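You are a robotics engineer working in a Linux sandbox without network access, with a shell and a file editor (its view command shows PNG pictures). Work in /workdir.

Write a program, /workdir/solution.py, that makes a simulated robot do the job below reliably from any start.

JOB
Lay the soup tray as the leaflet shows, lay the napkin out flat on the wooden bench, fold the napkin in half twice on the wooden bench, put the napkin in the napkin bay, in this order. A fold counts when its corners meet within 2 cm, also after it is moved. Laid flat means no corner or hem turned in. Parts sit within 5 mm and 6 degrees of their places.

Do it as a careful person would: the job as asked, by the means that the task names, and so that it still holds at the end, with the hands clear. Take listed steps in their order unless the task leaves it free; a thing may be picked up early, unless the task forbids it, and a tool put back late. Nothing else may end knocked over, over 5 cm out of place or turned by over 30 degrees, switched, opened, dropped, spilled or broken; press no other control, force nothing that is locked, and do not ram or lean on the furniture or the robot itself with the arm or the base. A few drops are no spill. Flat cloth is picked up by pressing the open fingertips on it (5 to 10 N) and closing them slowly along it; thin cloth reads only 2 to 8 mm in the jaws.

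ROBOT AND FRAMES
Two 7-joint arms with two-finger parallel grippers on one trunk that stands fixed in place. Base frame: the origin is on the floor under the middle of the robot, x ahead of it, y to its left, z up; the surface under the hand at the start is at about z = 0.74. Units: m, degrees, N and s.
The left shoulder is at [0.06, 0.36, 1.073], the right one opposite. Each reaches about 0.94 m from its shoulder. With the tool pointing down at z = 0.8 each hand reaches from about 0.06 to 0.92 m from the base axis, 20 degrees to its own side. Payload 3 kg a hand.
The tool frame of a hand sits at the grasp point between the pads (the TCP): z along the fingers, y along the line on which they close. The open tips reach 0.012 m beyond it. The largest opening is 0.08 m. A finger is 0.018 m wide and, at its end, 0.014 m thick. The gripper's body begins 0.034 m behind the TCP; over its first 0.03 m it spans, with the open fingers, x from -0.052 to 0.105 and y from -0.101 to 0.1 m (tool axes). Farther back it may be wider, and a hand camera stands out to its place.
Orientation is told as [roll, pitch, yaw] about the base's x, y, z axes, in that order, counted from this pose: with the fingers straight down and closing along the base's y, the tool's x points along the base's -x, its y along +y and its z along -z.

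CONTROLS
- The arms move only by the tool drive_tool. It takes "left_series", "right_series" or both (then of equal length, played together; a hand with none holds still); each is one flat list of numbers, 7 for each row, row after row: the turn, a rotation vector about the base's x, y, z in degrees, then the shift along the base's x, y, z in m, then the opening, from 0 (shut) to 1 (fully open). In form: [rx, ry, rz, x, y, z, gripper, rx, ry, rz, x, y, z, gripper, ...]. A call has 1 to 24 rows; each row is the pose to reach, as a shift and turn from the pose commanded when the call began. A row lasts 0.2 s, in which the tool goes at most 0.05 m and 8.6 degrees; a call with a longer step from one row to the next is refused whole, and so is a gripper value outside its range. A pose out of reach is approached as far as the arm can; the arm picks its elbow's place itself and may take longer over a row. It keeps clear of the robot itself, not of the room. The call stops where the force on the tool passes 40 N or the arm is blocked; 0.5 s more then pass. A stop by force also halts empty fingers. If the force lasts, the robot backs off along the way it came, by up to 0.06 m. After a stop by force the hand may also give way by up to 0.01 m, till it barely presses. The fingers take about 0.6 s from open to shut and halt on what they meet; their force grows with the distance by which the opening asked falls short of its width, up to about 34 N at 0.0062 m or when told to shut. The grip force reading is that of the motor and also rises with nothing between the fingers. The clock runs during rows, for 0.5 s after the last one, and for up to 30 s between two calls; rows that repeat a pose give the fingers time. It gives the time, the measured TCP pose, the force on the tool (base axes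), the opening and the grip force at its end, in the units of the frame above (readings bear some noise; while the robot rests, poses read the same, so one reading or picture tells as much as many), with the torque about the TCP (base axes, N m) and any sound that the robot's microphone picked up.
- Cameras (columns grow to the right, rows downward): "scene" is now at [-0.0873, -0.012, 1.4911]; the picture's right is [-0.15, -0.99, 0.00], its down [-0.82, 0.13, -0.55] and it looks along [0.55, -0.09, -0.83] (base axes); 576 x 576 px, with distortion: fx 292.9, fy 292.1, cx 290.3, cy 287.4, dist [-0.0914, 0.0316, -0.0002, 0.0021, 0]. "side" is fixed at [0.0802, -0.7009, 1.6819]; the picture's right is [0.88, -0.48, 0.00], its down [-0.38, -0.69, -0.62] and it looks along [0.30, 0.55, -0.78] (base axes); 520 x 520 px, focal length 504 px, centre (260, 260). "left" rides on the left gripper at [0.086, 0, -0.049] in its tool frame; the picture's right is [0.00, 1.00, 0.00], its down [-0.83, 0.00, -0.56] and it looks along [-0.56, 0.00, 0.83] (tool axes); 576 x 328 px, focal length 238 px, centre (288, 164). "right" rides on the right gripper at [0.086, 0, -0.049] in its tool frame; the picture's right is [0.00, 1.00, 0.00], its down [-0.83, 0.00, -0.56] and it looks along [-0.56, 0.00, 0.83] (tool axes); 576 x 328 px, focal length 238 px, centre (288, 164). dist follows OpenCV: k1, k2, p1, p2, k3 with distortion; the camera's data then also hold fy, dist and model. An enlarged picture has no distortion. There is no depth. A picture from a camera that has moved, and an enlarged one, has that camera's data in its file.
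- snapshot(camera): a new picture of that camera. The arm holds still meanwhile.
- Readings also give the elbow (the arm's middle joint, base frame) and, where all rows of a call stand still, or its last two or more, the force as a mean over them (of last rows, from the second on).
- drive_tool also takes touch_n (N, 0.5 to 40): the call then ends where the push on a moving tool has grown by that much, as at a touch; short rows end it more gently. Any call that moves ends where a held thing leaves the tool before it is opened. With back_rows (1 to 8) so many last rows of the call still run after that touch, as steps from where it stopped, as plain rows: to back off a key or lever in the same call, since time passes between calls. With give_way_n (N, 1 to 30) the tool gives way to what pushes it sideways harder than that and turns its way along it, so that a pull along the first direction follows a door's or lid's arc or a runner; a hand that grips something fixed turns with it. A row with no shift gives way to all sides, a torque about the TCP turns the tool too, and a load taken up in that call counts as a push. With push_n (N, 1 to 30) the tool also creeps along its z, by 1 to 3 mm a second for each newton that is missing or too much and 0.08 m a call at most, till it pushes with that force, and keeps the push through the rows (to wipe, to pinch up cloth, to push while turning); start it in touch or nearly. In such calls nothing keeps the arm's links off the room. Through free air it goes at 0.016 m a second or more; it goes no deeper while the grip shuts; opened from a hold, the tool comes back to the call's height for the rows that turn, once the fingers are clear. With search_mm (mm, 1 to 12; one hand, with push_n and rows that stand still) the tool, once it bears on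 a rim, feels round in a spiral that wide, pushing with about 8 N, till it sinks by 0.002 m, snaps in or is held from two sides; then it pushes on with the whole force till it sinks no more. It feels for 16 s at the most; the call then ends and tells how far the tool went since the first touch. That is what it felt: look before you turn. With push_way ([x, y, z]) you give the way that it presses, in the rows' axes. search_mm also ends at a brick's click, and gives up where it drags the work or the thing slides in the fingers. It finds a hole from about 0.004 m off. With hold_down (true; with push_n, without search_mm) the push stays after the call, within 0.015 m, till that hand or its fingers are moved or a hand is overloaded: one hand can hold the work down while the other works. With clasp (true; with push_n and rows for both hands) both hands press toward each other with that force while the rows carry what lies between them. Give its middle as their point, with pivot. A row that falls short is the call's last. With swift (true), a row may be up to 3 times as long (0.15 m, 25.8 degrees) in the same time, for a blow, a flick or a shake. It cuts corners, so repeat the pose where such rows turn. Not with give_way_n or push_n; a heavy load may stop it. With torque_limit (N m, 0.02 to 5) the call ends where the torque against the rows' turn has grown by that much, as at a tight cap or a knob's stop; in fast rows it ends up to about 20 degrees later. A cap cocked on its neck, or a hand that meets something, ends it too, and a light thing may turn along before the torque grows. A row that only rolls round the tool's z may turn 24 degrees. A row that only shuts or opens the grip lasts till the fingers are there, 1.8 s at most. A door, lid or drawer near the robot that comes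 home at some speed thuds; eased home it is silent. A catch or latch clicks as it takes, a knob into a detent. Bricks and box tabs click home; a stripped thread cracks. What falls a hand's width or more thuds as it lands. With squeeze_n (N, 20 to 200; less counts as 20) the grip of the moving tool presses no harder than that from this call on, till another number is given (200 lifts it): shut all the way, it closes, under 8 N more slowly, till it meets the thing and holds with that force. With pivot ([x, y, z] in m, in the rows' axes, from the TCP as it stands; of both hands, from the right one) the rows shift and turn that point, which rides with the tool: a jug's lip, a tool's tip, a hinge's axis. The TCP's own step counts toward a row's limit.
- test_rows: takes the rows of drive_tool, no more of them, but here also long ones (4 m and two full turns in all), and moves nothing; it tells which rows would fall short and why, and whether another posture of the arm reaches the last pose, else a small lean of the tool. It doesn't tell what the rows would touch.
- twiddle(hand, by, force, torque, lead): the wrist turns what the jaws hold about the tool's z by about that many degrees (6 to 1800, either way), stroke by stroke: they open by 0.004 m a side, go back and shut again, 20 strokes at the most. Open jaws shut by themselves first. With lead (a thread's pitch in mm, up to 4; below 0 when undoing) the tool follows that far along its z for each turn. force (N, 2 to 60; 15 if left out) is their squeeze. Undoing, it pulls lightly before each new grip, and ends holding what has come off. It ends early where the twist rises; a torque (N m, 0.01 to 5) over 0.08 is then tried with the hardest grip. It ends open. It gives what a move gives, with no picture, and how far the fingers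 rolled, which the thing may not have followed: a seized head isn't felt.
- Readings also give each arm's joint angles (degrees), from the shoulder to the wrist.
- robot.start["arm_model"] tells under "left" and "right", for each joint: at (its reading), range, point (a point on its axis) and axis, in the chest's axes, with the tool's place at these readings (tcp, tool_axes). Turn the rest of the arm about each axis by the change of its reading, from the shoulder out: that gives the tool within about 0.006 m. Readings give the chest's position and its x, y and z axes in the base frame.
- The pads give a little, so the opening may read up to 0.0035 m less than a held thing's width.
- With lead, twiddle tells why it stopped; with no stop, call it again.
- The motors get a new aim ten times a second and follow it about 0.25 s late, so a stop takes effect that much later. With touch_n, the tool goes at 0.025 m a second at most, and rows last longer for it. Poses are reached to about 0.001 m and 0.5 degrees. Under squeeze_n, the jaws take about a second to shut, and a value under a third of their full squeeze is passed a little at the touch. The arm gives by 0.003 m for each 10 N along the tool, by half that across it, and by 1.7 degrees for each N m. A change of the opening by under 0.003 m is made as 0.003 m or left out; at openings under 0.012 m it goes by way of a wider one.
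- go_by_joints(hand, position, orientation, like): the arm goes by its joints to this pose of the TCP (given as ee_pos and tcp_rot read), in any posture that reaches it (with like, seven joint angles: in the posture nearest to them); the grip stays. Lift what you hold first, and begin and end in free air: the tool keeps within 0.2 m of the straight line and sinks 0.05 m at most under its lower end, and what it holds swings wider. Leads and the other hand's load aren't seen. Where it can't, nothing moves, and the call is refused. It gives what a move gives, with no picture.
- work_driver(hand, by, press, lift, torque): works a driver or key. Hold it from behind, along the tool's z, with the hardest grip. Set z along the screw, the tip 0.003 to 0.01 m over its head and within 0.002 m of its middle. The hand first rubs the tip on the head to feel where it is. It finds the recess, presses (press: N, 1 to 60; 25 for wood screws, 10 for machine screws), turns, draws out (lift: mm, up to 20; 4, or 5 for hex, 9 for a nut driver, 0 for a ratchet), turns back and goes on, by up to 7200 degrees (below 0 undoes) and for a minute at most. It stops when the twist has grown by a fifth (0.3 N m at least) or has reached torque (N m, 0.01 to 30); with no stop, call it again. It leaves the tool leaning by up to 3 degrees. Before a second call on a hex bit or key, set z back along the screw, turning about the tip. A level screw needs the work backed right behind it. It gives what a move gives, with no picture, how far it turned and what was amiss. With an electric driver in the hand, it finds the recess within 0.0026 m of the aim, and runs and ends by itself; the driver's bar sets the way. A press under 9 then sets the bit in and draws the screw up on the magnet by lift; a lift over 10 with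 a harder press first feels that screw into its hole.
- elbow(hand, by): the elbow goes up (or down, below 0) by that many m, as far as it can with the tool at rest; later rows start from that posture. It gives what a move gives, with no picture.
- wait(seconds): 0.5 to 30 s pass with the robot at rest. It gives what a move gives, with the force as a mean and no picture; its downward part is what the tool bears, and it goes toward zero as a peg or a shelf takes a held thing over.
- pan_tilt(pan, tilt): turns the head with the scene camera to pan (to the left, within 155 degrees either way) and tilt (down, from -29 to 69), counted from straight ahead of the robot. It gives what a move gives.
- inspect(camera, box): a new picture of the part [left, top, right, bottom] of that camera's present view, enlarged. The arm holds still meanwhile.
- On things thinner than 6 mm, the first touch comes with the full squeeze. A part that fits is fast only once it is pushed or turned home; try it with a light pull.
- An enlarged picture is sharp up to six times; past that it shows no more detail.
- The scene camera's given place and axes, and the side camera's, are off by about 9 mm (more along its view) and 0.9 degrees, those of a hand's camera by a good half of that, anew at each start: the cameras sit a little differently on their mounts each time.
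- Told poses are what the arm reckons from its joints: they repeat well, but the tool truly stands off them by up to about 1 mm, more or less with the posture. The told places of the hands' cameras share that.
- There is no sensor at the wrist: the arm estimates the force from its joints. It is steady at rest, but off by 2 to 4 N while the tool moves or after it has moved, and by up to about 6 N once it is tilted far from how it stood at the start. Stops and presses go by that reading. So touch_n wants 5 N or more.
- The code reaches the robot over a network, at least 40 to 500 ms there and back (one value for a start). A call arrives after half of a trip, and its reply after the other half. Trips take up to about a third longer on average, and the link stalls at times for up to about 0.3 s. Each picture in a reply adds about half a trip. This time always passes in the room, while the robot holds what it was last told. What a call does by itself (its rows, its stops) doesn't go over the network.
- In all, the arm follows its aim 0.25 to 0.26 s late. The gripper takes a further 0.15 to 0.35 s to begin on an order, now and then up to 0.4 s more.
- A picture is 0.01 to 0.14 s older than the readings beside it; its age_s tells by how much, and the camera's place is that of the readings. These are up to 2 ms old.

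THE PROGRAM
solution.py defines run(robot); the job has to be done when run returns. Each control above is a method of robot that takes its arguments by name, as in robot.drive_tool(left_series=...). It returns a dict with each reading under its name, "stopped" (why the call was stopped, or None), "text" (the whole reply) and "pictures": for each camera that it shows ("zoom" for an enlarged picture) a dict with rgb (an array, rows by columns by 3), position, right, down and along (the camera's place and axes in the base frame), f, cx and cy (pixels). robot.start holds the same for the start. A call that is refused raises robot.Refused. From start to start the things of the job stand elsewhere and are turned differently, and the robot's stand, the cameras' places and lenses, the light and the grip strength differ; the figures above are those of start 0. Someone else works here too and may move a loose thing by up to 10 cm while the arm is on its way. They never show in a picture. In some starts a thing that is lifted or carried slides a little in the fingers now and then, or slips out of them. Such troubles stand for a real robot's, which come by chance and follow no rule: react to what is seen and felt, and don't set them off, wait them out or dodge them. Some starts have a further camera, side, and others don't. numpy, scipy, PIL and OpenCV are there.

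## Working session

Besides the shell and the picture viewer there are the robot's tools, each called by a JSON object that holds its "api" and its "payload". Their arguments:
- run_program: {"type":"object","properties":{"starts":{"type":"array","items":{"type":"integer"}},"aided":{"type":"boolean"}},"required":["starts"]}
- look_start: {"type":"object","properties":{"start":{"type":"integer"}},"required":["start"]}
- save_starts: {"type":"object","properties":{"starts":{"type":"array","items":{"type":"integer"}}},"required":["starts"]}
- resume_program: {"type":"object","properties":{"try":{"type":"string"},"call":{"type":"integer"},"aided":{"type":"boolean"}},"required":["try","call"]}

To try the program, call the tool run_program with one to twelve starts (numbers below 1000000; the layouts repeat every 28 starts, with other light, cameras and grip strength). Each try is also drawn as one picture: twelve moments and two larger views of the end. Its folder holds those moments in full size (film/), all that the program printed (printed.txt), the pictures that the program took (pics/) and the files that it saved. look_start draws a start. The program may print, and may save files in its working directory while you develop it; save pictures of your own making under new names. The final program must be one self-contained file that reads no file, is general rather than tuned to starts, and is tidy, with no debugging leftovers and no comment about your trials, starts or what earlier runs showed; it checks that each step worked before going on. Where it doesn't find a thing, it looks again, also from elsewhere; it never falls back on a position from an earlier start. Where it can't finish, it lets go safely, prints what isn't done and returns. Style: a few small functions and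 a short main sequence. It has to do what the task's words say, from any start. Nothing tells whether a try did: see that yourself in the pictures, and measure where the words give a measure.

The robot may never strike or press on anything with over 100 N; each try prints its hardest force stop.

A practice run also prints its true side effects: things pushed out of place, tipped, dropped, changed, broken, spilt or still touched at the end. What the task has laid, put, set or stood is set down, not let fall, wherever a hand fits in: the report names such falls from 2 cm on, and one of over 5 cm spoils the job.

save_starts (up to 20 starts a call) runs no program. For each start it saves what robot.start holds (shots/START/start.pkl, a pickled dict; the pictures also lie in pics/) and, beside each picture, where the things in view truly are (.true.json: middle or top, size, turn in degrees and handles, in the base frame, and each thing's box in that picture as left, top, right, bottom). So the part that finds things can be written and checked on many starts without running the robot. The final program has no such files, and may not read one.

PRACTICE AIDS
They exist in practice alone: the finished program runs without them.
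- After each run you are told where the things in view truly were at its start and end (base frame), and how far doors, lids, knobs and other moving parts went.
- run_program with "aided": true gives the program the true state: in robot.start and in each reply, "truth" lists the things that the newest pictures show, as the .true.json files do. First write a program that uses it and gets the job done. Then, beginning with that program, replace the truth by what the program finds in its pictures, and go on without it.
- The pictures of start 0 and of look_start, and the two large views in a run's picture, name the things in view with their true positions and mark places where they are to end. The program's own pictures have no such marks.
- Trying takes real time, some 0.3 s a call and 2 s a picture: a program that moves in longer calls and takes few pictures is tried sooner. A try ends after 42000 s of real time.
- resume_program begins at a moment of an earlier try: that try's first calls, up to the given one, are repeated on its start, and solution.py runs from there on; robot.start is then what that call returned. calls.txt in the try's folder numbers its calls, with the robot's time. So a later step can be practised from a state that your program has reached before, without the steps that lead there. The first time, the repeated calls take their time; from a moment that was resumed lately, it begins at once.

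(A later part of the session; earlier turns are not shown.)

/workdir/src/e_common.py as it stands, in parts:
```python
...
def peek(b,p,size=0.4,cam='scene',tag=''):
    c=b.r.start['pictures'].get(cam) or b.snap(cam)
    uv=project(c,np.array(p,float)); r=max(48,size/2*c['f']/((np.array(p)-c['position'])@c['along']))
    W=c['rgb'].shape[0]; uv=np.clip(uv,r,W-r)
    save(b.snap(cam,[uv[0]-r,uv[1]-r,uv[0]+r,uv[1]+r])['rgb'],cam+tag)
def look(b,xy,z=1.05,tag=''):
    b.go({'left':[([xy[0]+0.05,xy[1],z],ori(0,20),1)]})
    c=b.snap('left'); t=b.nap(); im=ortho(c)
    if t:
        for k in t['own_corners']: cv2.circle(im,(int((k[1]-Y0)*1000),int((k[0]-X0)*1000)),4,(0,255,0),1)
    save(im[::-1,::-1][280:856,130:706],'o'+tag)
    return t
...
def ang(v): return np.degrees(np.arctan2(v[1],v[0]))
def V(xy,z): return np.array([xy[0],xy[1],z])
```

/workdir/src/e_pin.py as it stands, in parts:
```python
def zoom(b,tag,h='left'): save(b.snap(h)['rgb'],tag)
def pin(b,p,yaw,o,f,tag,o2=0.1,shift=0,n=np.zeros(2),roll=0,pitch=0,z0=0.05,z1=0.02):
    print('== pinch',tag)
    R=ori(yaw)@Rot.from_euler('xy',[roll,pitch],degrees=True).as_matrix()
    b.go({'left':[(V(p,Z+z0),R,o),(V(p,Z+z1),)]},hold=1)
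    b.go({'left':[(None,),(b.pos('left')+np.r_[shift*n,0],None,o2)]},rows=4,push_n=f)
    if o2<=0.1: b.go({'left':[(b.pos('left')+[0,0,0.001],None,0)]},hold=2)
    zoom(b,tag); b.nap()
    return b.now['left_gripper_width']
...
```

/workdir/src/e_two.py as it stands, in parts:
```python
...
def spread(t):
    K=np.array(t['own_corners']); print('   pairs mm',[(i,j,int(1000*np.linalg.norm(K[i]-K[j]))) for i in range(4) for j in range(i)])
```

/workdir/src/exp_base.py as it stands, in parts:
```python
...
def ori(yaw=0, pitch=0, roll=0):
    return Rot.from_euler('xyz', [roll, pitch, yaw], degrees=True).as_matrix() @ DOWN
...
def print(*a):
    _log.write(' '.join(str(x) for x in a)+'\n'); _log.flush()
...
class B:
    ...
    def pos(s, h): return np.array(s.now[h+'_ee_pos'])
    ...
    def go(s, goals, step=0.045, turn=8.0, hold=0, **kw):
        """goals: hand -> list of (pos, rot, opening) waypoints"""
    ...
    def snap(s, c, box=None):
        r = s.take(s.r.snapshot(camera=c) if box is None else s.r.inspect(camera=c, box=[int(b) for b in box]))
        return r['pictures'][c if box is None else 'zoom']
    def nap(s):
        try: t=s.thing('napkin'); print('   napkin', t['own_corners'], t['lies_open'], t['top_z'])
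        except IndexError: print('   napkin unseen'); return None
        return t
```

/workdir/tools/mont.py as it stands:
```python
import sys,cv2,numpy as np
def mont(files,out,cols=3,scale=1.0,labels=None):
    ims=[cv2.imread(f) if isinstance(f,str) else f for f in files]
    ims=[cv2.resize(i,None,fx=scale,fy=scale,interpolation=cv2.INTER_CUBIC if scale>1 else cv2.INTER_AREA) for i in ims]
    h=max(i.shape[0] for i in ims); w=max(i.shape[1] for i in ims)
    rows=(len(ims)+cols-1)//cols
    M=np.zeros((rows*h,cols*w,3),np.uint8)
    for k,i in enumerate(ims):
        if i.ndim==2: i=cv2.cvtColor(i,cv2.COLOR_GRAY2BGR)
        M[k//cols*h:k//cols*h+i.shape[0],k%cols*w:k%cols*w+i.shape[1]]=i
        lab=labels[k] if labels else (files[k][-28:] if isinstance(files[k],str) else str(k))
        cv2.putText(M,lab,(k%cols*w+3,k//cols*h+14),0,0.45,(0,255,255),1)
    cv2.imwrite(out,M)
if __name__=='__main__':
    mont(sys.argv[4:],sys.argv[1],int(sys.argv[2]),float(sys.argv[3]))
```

View /workdir/view/a.png

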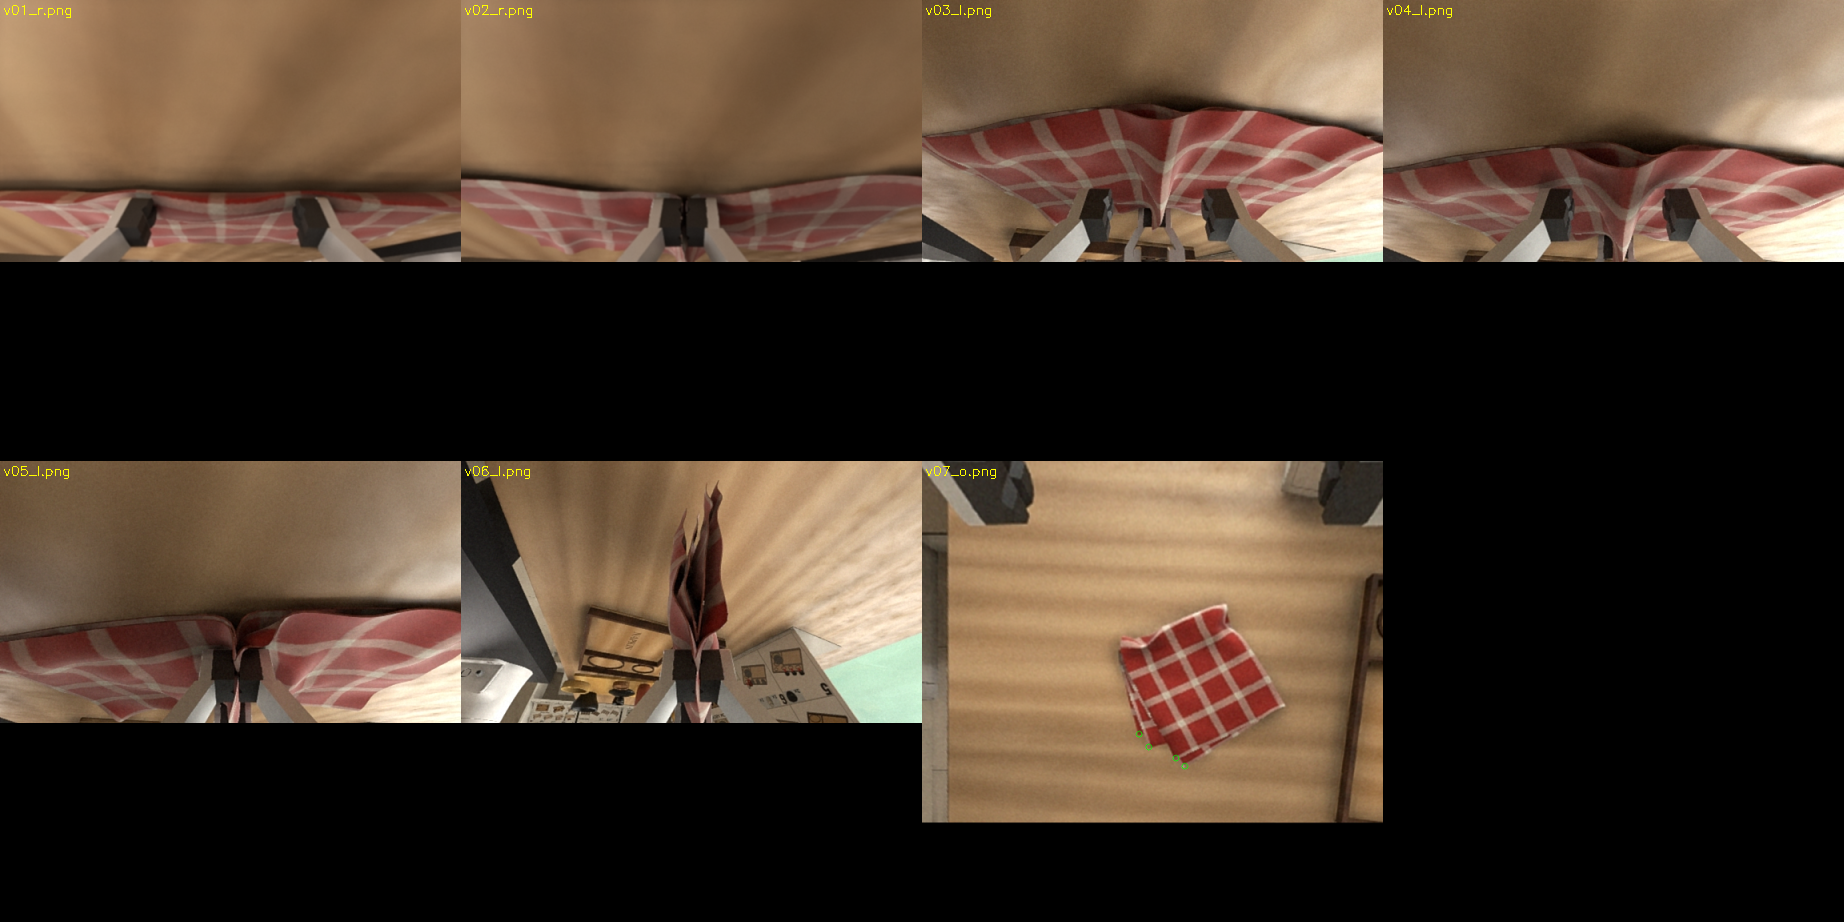

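```bash
cd /workdir; ls; cat mk.sh; cat src/exp_base.py src/e_common.py src/e_pin.py src/e_two.py
```

```text
__pycache__
mk.sh
pics
runs
shots
solution.py
src
start0
tools
view
cat src/exp_base.py src/e_common.py src/e_pin.py src/e_two.py > solution.py; cat >> solution.py
import time, pickle
import cv2
import numpy as np
from scipy.spatial.transform import Rotation as Rot
DOWN = np.diag([-1.0, 1.0, -1.0])
def ori(yaw=0, pitch=0, roll=0):
    return Rot.from_euler('xyz', [roll, pitch, yaw], degrees=True).as_matrix() @ DOWN
_log=open('log.txt','a')
def print(*a):
    _log.write(' '.join(str(x) for x in a)+'\n'); _log.flush()
SH={'left':np.array([0.06,0.36,1.073]),'right':np.array([0.06,-0.36,1.073])}
def wrist_gap(h,p,R):
    q=np.array(p)-0.207*R[:,2]-SH[h]
    a=q@R[:,2]; r=np.linalg.norm(q-a*R[:,2])
    return np.hypot(a,r-0.088)
def lean(h,p,R,axis=None,lo=0.27,hi=0.68):
    d=np.array(p)-SH[h]
    ax=np.array([d[1],-d[0],0])/np.hypot(d[0],d[1]) if axis is None else axis
    for a in sorted(range(-45,46,3),key=abs):
        Q=Rot.from_rotvec(np.radians(a)*ax).as_matrix()@R
        if lo<=wrist_gap(h,p,Q)<=hi: return Q
    return R
def project(c,P):
    d=np.asarray(P)-c['position']; z=d@c['along']
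    return np.stack([c['cx']+c['f']*(d@c['right'])/z,c['cy']+c.get('fy',c['f'])*(d@c['down'])/z],-1)
X0,Y0,NX,NY=0.15,-0.05,900,800
def ortho(c,z=0.742):
    X,Y=np.meshgrid(X0+np.arange(NX)/1000,Y0+np.arange(NY)/1000,indexing='ij')
    uv=project(c,np.stack([X,Y,np.full_like(X,z)],-1)).astype(np.float32)
    return cv2.remap(c['rgb'],uv[...,0]-.5,uv[...,1]-.5,cv2.INTER_CUBIC)
def redmask(im):
    f=cv2.GaussianBlur(im,(0,0),1).astype(np.float32)+4
    m=((np.log(f[...,0]/f[...,1])>0.55)&(np.log(f[...,1]/f[...,2])<0.3)).astype(np.uint8)
    m=cv2.morphologyEx(m,cv2.MORPH_OPEN,np.ones((3,3),np.uint8))
    m=cv2.morphologyEx(m,cv2.MORPH_CLOSE,cv2.getStructuringElement(cv2.MORPH_ELLIPSE,(19,19)))
    n,l,st,_=cv2.connectedComponentsWithStats(m)
    return (l==1+np.argmax(st[1:,4])).astype(np.uint8)
class B:
    def __init__(s, robot):
        s.r = robot; s.now = dict(robot.start); s.open = {h: min(1, s.now[h+'_gripper_width']/0.08) if s.now[h+'_grip_force']<5 else 0 for h in ('left','right')}
        s.truth = robot.start.get('truth'); s.t0=time.time()
    def take(s, r):
        s.now.update(r)
        if r.get('truth'): s.truth = r['truth']
        return r
    def pos(s, h): return np.array(s.now[h+'_ee_pos'])
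    def rot(s, h): return Rot.from_euler('xyz', s.now[h+'_tcp_rot'], degrees=True).as_matrix() @ DOWN
    def thing(s, n): return [t for t in s.truth if t['name']==n][0]
    def go(s, goals, step=0.045, turn=8.0, hold=0, **kw):
        """goals: hand -> list of (pos, rot, opening) waypoints"""
        goals = {h: [w] if isinstance(w, tuple) else w for h, w in goals.items()}
        n_way = len(next(iter(goals.values())))
        poses = {h: [] for h in goals}
        cur = {h: (s.pos(h), s.rot(h), s.open[h]) for h in goals}
        for k in range(n_way):
            tgt = {}
            for h in goals:
                g = list(goals[h][k]) + [None]*3
                tgt[h] = tuple(c if v is None else v for c, v in zip(cur[h], g))
            n = 1
            for h in goals:
                n = max(n, int(np.ceil(np.linalg.norm(np.array(tgt[h][0])-cur[h][0])/step)), int(np.ceil(np.degrees(Rot.from_matrix(tgt[h][1]@cur[h][1].T).magnitude())/turn)), kw.get('rows',1))
            for h in goals:
                rv = Rot.from_matrix(tgt[h][1]@cur[h][1].T).as_rotvec()
                for i in range(1, n+1):
                    a = i/n
                    poses[h].append((cur[h][0]+a*(np.array(tgt[h][0])-cur[h][0]), Rot.from_rotvec(a*rv).as_matrix()@cur[h][1], cur[h][2]+a*(tgt[h][2]-cur[h][2])))
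                cur[h] = (np.array(tgt[h][0],float), tgt[h][1], tgt[h][2])
        kw.pop('rows',None)
        for h in goals: poses[h] += [poses[h][-1]]*hold
        N = len(next(iter(poses.values())))
        ref = {h: (s.pos(h), s.rot(h)) for h in goals}
        for i in range(0, N, 24):
            args = {}
            for h in goals:
                rows = []
                for p, R, o in poses[h][i:i+24]:
                    rows += list(Rot.from_matrix(R@ref[h][1].T).as_rotvec(degrees=True)) + list(p-ref[h][0]) + [float(np.clip(o,0,1))]
                args[h+'_series'] = [float(v) for v in rows]
                ref[h] = poses[h][i:i+24][-1][:2]; s.open[h] = poses[h][i:i+24][-1][2]
            t=time.time()
            r = s.take(s.r.drive_tool(**args, **kw))
            print('go %.1f (real %.1f)'%(r['time_s'], time.time()-t), r['stopped'], *[(h, r[h+'_ee_pos'], r[h+'_tcp_rot'], r[h+'_contact_force'], r[h+'_gripper_width'], r[h+'_grip_force']) for h in goals], list(r.get('pictures',{})))
            if r['stopped']: break
            if any(np.linalg.norm(s.pos(h)-ref[h][0])>0.02 for h in goals) and 'push_n' not in kw: print('SHORT', r['text'].split('head pan')[1]); break
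        return r
    def mv(s, h, p=None, R=None, o=None, **kw): return s.go({h: [(p, R, o)]}, **kw)
    def snap(s, c, box=None):
        r = s.take(s.r.snapshot(camera=c) if box is None else s.r.inspect(camera=c, box=[int(b) for b in box]))
        return r['pictures'][c if box is None else 'zoom']
    def nap(s):
        try: t=s.thing('napkin'); print('   napkin', t['own_corners'], t['lies_open'], t['top_z'])
        except IndexError: print('   napkin unseen'); return None
        return t
Z=0.74
def P(h,p,yaw,o=None,pitch=0): return (p,lean(h,p,ori(yaw,pitch),lo=0.25,hi=0.70),o)
def pinch(b,pts,o=0.5,f=6,shift=0.0,z=0.019):
    g={}
    for h,(xy,yaw,n) in pts.items():
        p=[xy[0],xy[1],Z+z]; R=ori(yaw)
        g[h]=[([xy[0],xy[1],Z+0.07],R,o),(p,R,o)]
    b.go(g,hold=1)
    b.go({h:[(None,),(b.pos(h)+np.r_[shift*pts[h][2],0],None,0.1)] for h in pts},rows=4,push_n=f)
    b.go({h:[(b.pos(h)+[0,0,0.001],None,0)] for h in pts},hold=2)
    return {h:b.now[h+'_gripper_width']>0.0006 for h in pts}
N=[0]
def save(im,tag):
    N[0]+=1; cv2.imwrite('v%02d_%s.png'%(N[0],tag),im[...,::-1])
def peek(b,p,size=0.4,cam='scene',tag=''):
    c=b.r.start['pictures'].get(cam) or b.snap(cam)
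    uv=project(c,np.array(p,float)); r=max(48,size/2*c['f']/((np.array(p)-c['position'])@c['along']))
    W=c['rgb'].shape[0]; uv=np.clip(uv,r,W-r)
    save(b.snap(cam,[uv[0]-r,uv[1]-r,uv[0]+r,uv[1]+r])['rgb'],cam+tag)
def look(b,xy,z=1.05,tag=''):
    b.go({'left':[([xy[0]+0.05,xy[1],z],ori(0,20),1)]})
    c=b.snap('left'); t=b.nap(); im=ortho(c)
    if t:
        for k in t['own_corners']: cv2.circle(im,(int((k[1]-Y0)*1000),int((k[0]-X0)*1000)),4,(0,255,0),1)
    save(im[::-1,::-1][280:856,130:706],'o'+tag)
    return t
def way(*ws): return {h:[k[h] for k in ws] for h in ws[0]}
def unit(v): return v/np.linalg.norm(v)
def ang(v): return np.degrees(np.arctan2(v[1],v[0]))
def V(xy,z): return np.array([xy[0],xy[1],z])
def zoom(b,tag,h='left'): save(b.snap(h)['rgb'],tag)
def pin(b,p,yaw,o,f,tag,o2=0.1,shift=0,n=np.zeros(2),roll=0,pitch=0,z0=0.05,z1=0.02):
    print('== pinch',tag)
    R=ori(yaw)@Rot.from_euler('xy',[roll,pitch],degrees=True).as_matrix()
    b.go({'left':[(V(p,Z+z0),R,o),(V(p,Z+z1),)]},hold=1)
    b.go({'left':[(None,),(b.pos('left')+np.r_[shift*n,0],None,o2)]},rows=4,push_n=f)
    if o2<=0.1: b.go({'left':[(b.pos('left')+[0,0,0.001],None,0)]},hold=2)
    zoom(b,tag); b.nap()
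    return b.now['left_gripper_width']
def finish(b,lay=True):
    p=b.pos('left')[:2]; u=np.array([0,1.])
    b.go({'left':[(V(p,0.93),),(V(p+0.08*u,0.93),)]},hold=1)
    peek(b,V(p+0.05*u,0.85),0.35); b.nap()
    if not lay: return
    b.go({'left':[(V(p+0.05*u,0.90),),(V(p-0.10*u,0.772),),(V(p-0.12*u,0.762),)]},hold=1)
    b.go({'left':[(None,None,0.4),(b.pos('left')+[0,0,0.07],)]},rows=3)
    look(b,(0.5,0.35))
def hand_frame(out,lean=0,roll=0):
    """camera towards `out` (deg), body leaning outwards by lean"""
    return ori(out+180)@Rot.from_euler('yx',[-lean,roll],degrees=True).as_matrix()
def D(a): return np.array([np.cos(np.radians(a)),np.sin(np.radians(a))])
def pair(c,a,half,z,lean=15,o=None):
    return {'right':(V(c-half*D(a),z),hand_frame(a+180,lean),o),'left':(V(c+half*D(a),z),hand_frame(a,lean),o)}
def close(b,hs,f=6):
    b.go({h:[(None,),(None,None,0.1)] for h in hs},rows=3,push_n=f)
    b.go({h:[(b.pos(h)+[0,0,0.001],None,0)] for h in hs},hold=2)
def lay(b,c,a,half,way_deg,lean=15,L=0.14,over=0.02):
    d=D(way_deg)
    b.go(way(pair(c-d*(L+over),a,half,Z+0.02+L+0.015,lean),pair(c-d*(L+over-0.015),a,half,Z+0.02+L-0.005,lean),pair(c-d*over,a,half,Z+0.028,lean),pair(c,a,half,Z+0.022,lean)),hold=1)
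    b.nap()
    b.go(way(pair(c,a,half,Z+0.022,lean,0.35),pair(c,a,half+0.02,Z+0.09,lean)),rows=3)
def spread(t):
    K=np.array(t['own_corners']); print('   pairs mm',[(i,j,int(1000*np.linalg.norm(K[i]-K[j]))) for i in range(4) for j in range(i)])
```

View /workdir/start0/pics/000_scene.png

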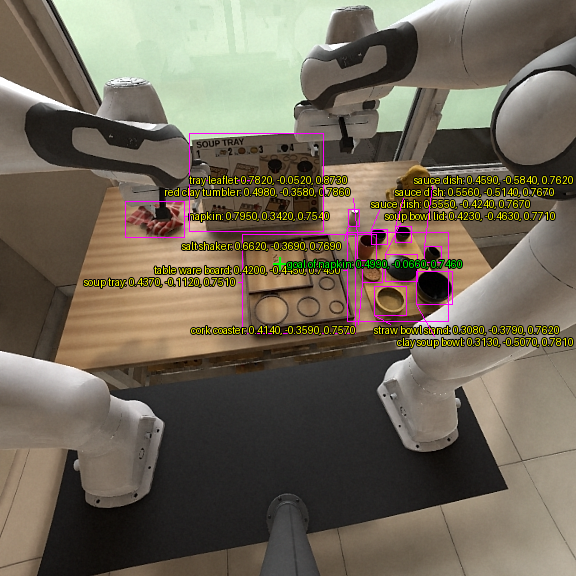

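```bash
cd /workdir; tail -12 runs/009_start6/calls.txt | cut -c1-150; grep napkin runs/009_start6/log.txt | tail -2; cat tools/lg.sh
bash mk.sh <<'E'
def run(robot):
    b=B(robot); t=look(b,(0.5,0.39)); K=np.array(t['own_corners'])
    lo=K[K[:,1]<0.39][:,:2].mean(0); hi=K[K[:,1]>0.39][:,:2].mean(0)
    # (i) across the end hem near the open corner
    p=lo+[0.018,0.012]
    pin(b,p,0,0.6,7,'endhem')
    b.go({'left':[(V(p,0.80),)]},hold=1); zoom(b,'lift'); b.nap()
    b.go({'left':[(V(p-[0,0.02],0.757),)]},hold=1)
    b.go({'left':[(None,None,0.5),(V(p-[0,0.02],0.82),)]},rows=2)
    # (ii) hard press
    p=hi+[0.025,-0.035]
    pin(b,p,0,0.5,22,'hard')
    b.go({'left':[(V(p,0.80),)]},hold=1); zoom(b,'lift'); b.nap()
E
```

```text
62 124.9 s snapshot
63 125.1 s inspect
64 125.2 s snapshot
65 125.3 s inspect
66 127.5 s drive_tool
67 127.6 s snapshot
68 127.7 s inspect
69 130.4 s drive_tool
70 132.2 s drive_tool
71 132.2 s snapshot
72 132.5 s snapshot
73 132.6 s inspect
   napkin [[0.564, 0.356, 0.741], [0.428, 0.392, 0.741], [0.428, 0.402, 0.745], [0.57, 0.484, 0.741]] 0.32 0.792
   napkin [[0.564, 0.356, 0.741], [0.428, 0.392, 0.741], [0.428, 0.402, 0.745], [0.569, 0.484, 0.741]] 0.33 0.788
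sed -e "s/None ('left', /L /" -e "s/None ('right', /R /" -e "s/('right', /R /" -e 's/(real [0-9.]*)//' -e 's/(the readings.*measured one//' -e 's/, / /g' -e 's/) \[\]//' -e 's/the force on the tool passed its limit//' $1 | cut -c1-${2:-200}
```

{"api": "resume_program", "payload": {"try": "009_start6", "call": 55, "aided": true}}

```text
start 6: the program ran to its end; ended at 135 s after 16 calls; force stops 0; side effects: napkin is still touched; picture: runs/021_start6/film.png
truly, at the start (base frame, m): soup tray middle [0.454, -0.077, 0.751], turned -97.0 degrees; straw bowl stand middle [0.269, -0.413, 0.762], turned -96.0 degrees; clay soup bowl middle [0.304, -0.546, 0.781], turned -171.0 degrees; soup bowl lid middle [0.432, -0.456, 0.771], turned -88.0 degrees; sauce dish middle [0.563, -0.413, 0.767], turned -88.0 degrees; sauce dish middle [0.541, -0.547, 0.767], turned -50.0 degrees; sauce dish middle [0.429, -0.552, 0.767], turned -81.0 degrees; cork coaster middle [0.42, -0.352, 0.757], turned -88.0 degrees; red clay tumbler middle [0.504, -0.349, 0.786], turned -88.0 degrees; salt shaker middle [0.664, -0.412, 0.769], turned 148.0 degrees; napkin middle [0.834, 0.411, 0.758], its own corners [[0.805, 0.379, 0.741], [0.777, 0.456, 0.78], [0.783, 0.482, 0.741], [0.909, 0.354, 0.741]], 26% lying open; wooden bench top [0.63, -0.1, 0.74], turned -90.0 degrees; napkin bay top [0.414, -0.01, 0.746], turned -97.0 degrees; tray leaflet middle [0.785, -0.052, 0.873], turned -101.0 degrees; table ware board middle [0.429, -0.438, 0.745], turned -88.0 degrees
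truly, at the end (base frame, m): soup tray middle [0.454, -0.077, 0.751], turned -97.0 degrees; straw bowl stand middle [0.269, -0.413, 0.762], turned -96.0 degrees; clay soup bowl middle [0.304, -0.546, 0.781], turned -171.0 degrees; soup bowl lid middle [0.432, -0.456, 0.771], turned -88.0 degrees; sauce dish middle [0.563, -0.413, 0.767], turned -88.0 degrees; sauce dish middle [0.541, -0.547, 0.767], turned -50.0 degrees; sauce dish middle [0.429, -0.552, 0.767], turned -81.0 degrees; cork coaster middle [0.42, -0.352, 0.757], turned -88.0 degrees; red clay tumbler middle [0.504, -0.349, 0.786], turned -88.0 degrees; salt shaker middle [0.664, -0.412, 0.769], turned 148.0 degrees; napkin middle [0.502, 0.369, 0.748], its own corners [[0.435, 0.214, 0.741], [0.429, 0.221, 0.745], [0.426, 0.499, 0.807], [0.433, 0.517, 0.741]], 49% lying open; wooden bench top [0.63, -0.1, 0.74], turned -90.0 degrees; napkin bay top [0.414, -0.01, 0.746], turned -97.0 degrees; tray leaflet middle [0.785, -0.052, 0.873], turned -101.0 degrees
```

```bash
cd /workdir; d=$(ls -d runs/* | tail -1); echo $d; bash tools/lg.sh $d/log.txt 200; python tools/mont.py view/m.png 3 0.8 $d/v*.png
```

```text
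runs/021_start6
go 114.8  L [0.5498 0.3901 1.0505] [0.1 20.0 -0.2] [0.1 0.0 -0.9] 0.0799 0.1
   napkin [[0.44 0.232 0.741] [0.433 0.244 0.742] [0.441 0.54 0.744] [0.447 0.536 0.741]] 0.51 0.759
== pinch endhem
go 117.4  L [0.4543 0.2505 0.7593] [-0.2 0.0 -0.1] [0.9 0.9 -0.3] 0.0477 0.2
go 120.8  L [0.4548 0.2502 0.7542] [-0.1 -0.1 -0.2] [1.6 0.9 5.0] 0.0079 0.2
go 122.0  L [0.4545 0.2502 0.7543] [-0.1 -0.2 -0.2] [0.5 0.2 2.2] 0.0026 15.7
   napkin [[0.44 0.25 0.74] [0.436 0.252 0.771] [0.432 0.524 0.745] [0.437 0.519 0.741]] 0.48 0.771
go 123.3  L [0.4543 0.2507 0.7977] [-0.1 -0.1 -0.1] [0.8 1.2 -1.1] 0.0026 14.9
   napkin [[0.439 0.25 0.784] [0.436 0.252 0.815] [0.431 0.518 0.745] [0.436 0.513 0.741]] 0.46 0.815
go 124.6  L [0.4543 0.2291 0.7568] [-0.1 -0.1 -0.2] [0.2 1.8 -0.2] 0.0026 14.6
go 126.5  L [0.4545 0.2302 0.8193] [-0.1 -0.1 -0.2] [0.5 0.5 -2.0] 0.0396 0.1
== pinch hard
go 128.9  L [0.4689 0.5038 0.7612] [-0.1 -0.1 -0.2] [0.4 0.5 0.6] 0.0396 0.1
go 131.9  stopped in row 8 (left hand): the held thing left the tool; the commanded pose is now the measured one ('left' [0.472 0.5021 0.7543] [-0.4 -0.4 0.1] [0.3 0.9 0.5] 0.0066 0.1
go 133.1  L [0.4719 0.5023 0.7545] [-0.4 -0.4 0.1] [-0.6 0.7 -0.5] 0.0018 19.5
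   napkin [[0.436 0.214 0.741] [0.431 0.218 0.745] [0.429 0.509 0.761] [0.433 0.517 0.741]] 0.5 0.761
go 134.4  L [0.4692 0.5027 0.8001] [-0.4 -0.4 0.1] [0.9 -0.1 -2.4] 0.0018 19.6
   napkin [[0.435 0.214 0.741] [0.429 0.221 0.745] [0.426 0.499 0.807] [0.433 0.517 0.741]] 0.49 0.807
```

View /workdir/view/m.png

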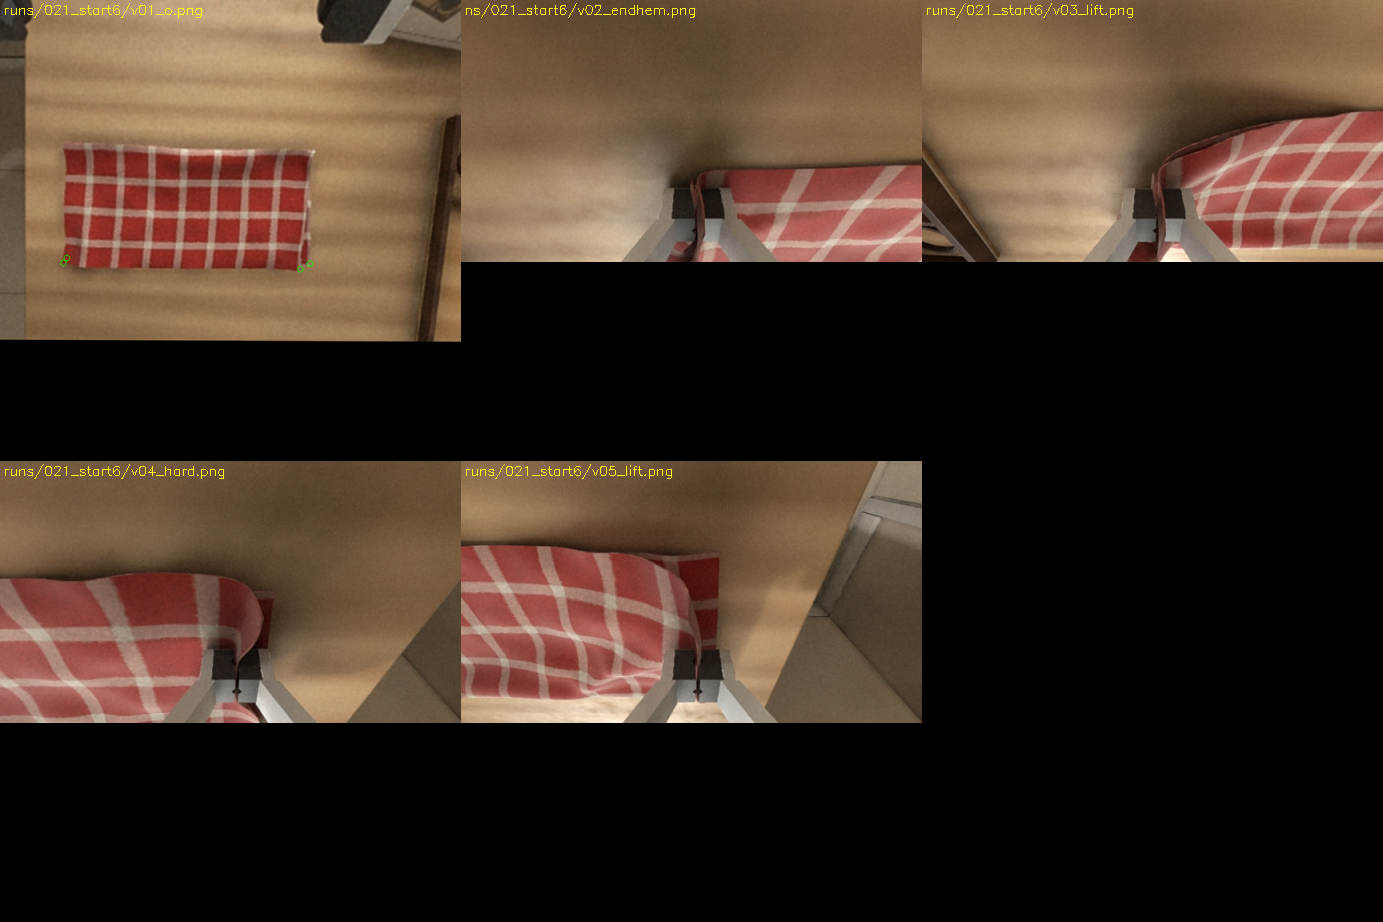

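```bash
cd /workdir; sed -n 44,52p runs/016_start6/calls.txt | cut -c1-150; grep -n napkin runs/016_start6/log.txt | tail -3; bash tools/lg.sh runs/016_start6/log.txt | tail -8;  bash tools/lg.sh runs/020_start6/log.txt | head -8; ls runs/020_start6
```

```text
44 105.4 s drive_tool
45 105.5 s snapshot
46 105.6 s inspect
47 108.0 s drive_tool
48 109.8 s drive_tool
49 111.6 s drive_tool
50 116.4 s drive_tool
51 116.4 s snapshot
52 119.2 s drive_tool
27:   napkin [[0.425, 0.213, 0.741], [0.427, 0.288, 0.746], [0.444, 0.265, 0.741], [0.489, 0.274, 0.741]] 0.13 0.928
30:   napkin [[0.531, 0.232, 0.741], [0.524, 0.322, 0.741], [0.536, 0.298, 0.741], [0.579, 0.31, 0.741]] 0.14 0.917
34:   napkin [[0.531, 0.23, 0.741], [0.52, 0.319, 0.741], [0.536, 0.299, 0.741], [0.577, 0.31, 0.74]] 0.17 0.858
go 137.2  R [0.5817 0.2881 0.916] [0.1 -15.1 109.9] [-2.7 -0.4 -2.5] 0.002 15.7) ('left' [0.5499 0.4135 0.9145] [0.0 -14.8 -70.1] [-0.9 0.4 -0.9] 0.0 7.4
SHORT  tilt: [-6.5 58.8]
   napkin [[0.531 0.232 0.741] [0.524 0.322 0.741] [0.536 0.298 0.741] [0.579 0.31 0.741]] 0.14 0.917
go 139.7  R [0.4508 0.2198 0.8299] [-0.1 -14.7 109.8] [-1.8 -2.6 -1.0] 0.0277 0.0) ('left' [0.392 0.378 0.83] [0.2 -14.9 -70.1] [0.0 -0.4 -2.6] 0.0275 0.0
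go 142.4  R [0.3494 0.0006 1.0002] [0.0 -0.4 60.1] [-1.4 -1.0 -1.3] 0.0277 0.2) ('left' [0.3931 0.428 0.9291] [0.2 -15.0 -70.0] [-0.6 0.6 -1.6] 0.0275 0.0
go 145.0  L [0.5193 0.3294 1.0505] [0.2 19.9 0.2] [-1.9 0.0 -0.9] 0.0801 0.0
   napkin [[0.531 0.23 0.741] [0.52 0.319 0.741] [0.536 0.299 0.741] [0.577 0.31 0.74]] 0.17 0.858
   pairs mm [(1 0 89) (2 0 69) (2 1 25) (3 0 92) (3 1 57) (3 2 42)]
   along [207.2 210.7 210.1 207.4] across [372.3 383.2 679.9 675.7] z [741. 741. 744. 741.]
go 119.2  R [0.4895 0.1985 0.8998] [0.3 -15.0 110.3] [-1.3 -1.0 -1.7] 0.0748 0.2) ('left' [0.4166 0.399 0.8994] [0.1 -14.9 -70.0] [-0.9 0.1 -1.2] 0.0451 0.0
go 121.0  R [0.4724 0.2453 0.7853] [-0.2 -14.8 110.0] [-1.8 -1.0 -0.7] 0.0748 0.0) ('left' [0.4331 0.3524 0.7852] [-0.2 -15.3 -69.9] [-0.2 0.7 1.0] 0.0451 0.1
go 122.0  R [0.4724 0.2449 0.7617] [-0.1 -15.1 109.9] [-2.8 -1.6 -0.9] 0.0748 0.1
go 128.9  R [0.4719 0.2484 0.7551] [-0.3 -15.1 110.0] [-2.0 -2.1 7.4] 0.0057 1.8
go 130.1  R [0.4721 0.2482 0.7551] [-0.3 -15.1 110.1] [-1.9 -0.6 4.7] 0.0029 23.2
   along [181.7 186.1 186.6 186.7] across [377.9 389.1 674.5 671.3] z [741. 741. 745. 741.]
go 131.4  L [0.4335 0.3527 0.7616] [0.0 -14.9 -69.9] [-1.0 0.7 0.8] 0.0451 0.0
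calls.txt
film
film.png
log.txt
pics
printed.txt
solution.py
v01_r.png
v02_r.png
v03_l.png
v04_l.png
v05_l.png
v06_l.png
v07_o.png
```

```bash
cd /workdir
cat > src/e_edge.py <<'E'
def corners(b):
    b.snap('scene'); t=b.nap(); return np.array(t['own_corners'])
def scoop(b,e,n,tag,grab=0.028,gap=0.006,f=7,h='left',yaw=None,roll=0.0,static=True):
    """e: point on the edge, n: unit normal into the cloth"""
    w=grab+gap; p=e+n*(grab-w/2)
    if yaw is None: yaw=(ang(n)+90+90)%180-90
    R=Rot.from_rotvec(np.radians(roll)*np.array([n[1],-n[0],0])).as_matrix()@ori(yaw)
    b.go({h:[(V(p,Z+0.06),R,w/0.08),(V(p,Z+0.022),)]},hold=1)
    b.go({h:[(None,),(b.pos(h)+np.r_[(w/2-0.004)*n*static,0],None,0.1)]},rows=5,push_n=f)
    b.go({h:[(b.pos(h)+[0,0,0.001],None,0)]},hold=2)
    zoom(b,tag,h); b.nap()
    return b.pos(h)[:2]
E
sed -i 's/src\/e_two.py/src\/e_two.py src\/e_edge.py/' mk.sh
bash mk.sh <<'E'
def run(robot):
    b=B(robot); K=corners(b); n=np.array([0,1.])
    lo=K[K[:,1]<0.39][:,:2]; e=np.array([lo[:,0].mean()+0.062,lo[:,1].min()+0.002])
    p=scoop(b,e,n,'grip',grab=0.032)
    held=K[:,1]<0.39
    g=0.032; top=Z+0.012+0.30-g
    x=p[0]; yh=0.27
    b.go({'left':[(V((x,p[1]+0.12),top-0.1),),(V((x,yh),top+0.03),)]},hold=3)
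    peek(b,V((x,yh),0.9),0.45); b.nap()
    b.go({'left':[(V((x,yh+0.01),top),),(V((x,yh+0.175),top-0.16),)]},hold=1,step=0.03)
    K=corners(b); zoom(b,'mid'); peek(b,V((x,yh+0.1),0.8),0.4)
    fr=K[~held][:,:2].mean(0); hd=K[held][:,:2].mean(0); print('free',fr,'held',hd)
    q=np.array([fr[0]+(p[0]-lo[:,0].mean()),fr[1]+g-0.003])
    b.go({'left':[(V(q+0.012*n,Z+0.032),),(V(q,Z+0.022),)]},hold=1,step=0.03)
    zoom(b,'down'); b.nap()
    b.go({'left':[(V(q-0.01*n,Z+0.024),None,0.45),(V(q-0.015*n,Z+0.08),)]},rows=3)
    spread(look(b,(0.5,0.35)))
E
```

```text
(no output)
```

{"api": "resume_program", "payload": {"try": "009_start6", "call": 55, "aided": true}}

```text
start 6: the program ran to its end; ended at 133 s after 18 calls; force stops 0; side effects: none; picture: runs/022_start6/film.png
truly, at the start (base frame, m): soup tray middle [0.454, -0.077, 0.751], turned -97.0 degrees; straw bowl stand middle [0.269, -0.413, 0.762], turned -96.0 degrees; clay soup bowl middle [0.304, -0.546, 0.781], turned -171.0 degrees; soup bowl lid middle [0.432, -0.456, 0.771], turned -88.0 degrees; sauce dish middle [0.563, -0.413, 0.767], turned -88.0 degrees; sauce dish middle [0.541, -0.547, 0.767], turned -50.0 degrees; sauce dish middle [0.429, -0.552, 0.767], turned -81.0 degrees; cork coaster middle [0.42, -0.352, 0.757], turned -88.0 degrees; red clay tumbler middle [0.504, -0.349, 0.786], turned -88.0 degrees; salt shaker middle [0.664, -0.412, 0.769], turned 148.0 degrees; napkin middle [0.834, 0.411, 0.758], its own corners [[0.805, 0.379, 0.741], [0.777, 0.456, 0.78], [0.783, 0.482, 0.741], [0.909, 0.354, 0.741]], 26% lying open; wooden bench top [0.63, -0.1, 0.74], turned -90.0 degrees; napkin bay top [0.414, -0.01, 0.746], turned -97.0 degrees; tray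 leaflet middle [0.785, -0.052, 0.873], turned -101.0 degrees; table ware board middle [0.429, -0.438, 0.745], turned -88.0 degrees
truly, at the end (base frame, m): soup tray middle [0.454, -0.077, 0.751], turned -97.0 degrees; straw bowl stand middle [0.269, -0.413, 0.762], turned -96.0 degrees; clay soup bowl middle [0.304, -0.546, 0.781], turned -171.0 degrees; soup bowl lid middle [0.432, -0.456, 0.771], turned -88.0 degrees; sauce dish middle [0.563, -0.413, 0.767], turned -88.0 degrees; sauce dish middle [0.541, -0.547, 0.767], turned -50.0 degrees; sauce dish middle [0.429, -0.552, 0.767], turned -81.0 degrees; cork coaster middle [0.42, -0.352, 0.757], turned -88.0 degrees; red clay tumbler middle [0.504, -0.349, 0.786], turned -88.0 degrees; salt shaker middle [0.664, -0.412, 0.769], turned 148.0 degrees; napkin middle [0.542, 0.343, 0.75], its own corners [[0.542, 0.359, 0.744], [0.508, 0.298, 0.742], [0.457, 0.284, 0.741], [0.513, 0.249, 0.742]], 26% lying open; wooden bench top [0.63, -0.1, 0.74], turned -90.0 degrees; napkin bay top [0.414, -0.01, 0.746], turned -97.0 degrees; tray leaflet middle [0.785, -0.052, 0.873], turned -101.0 degrees
```

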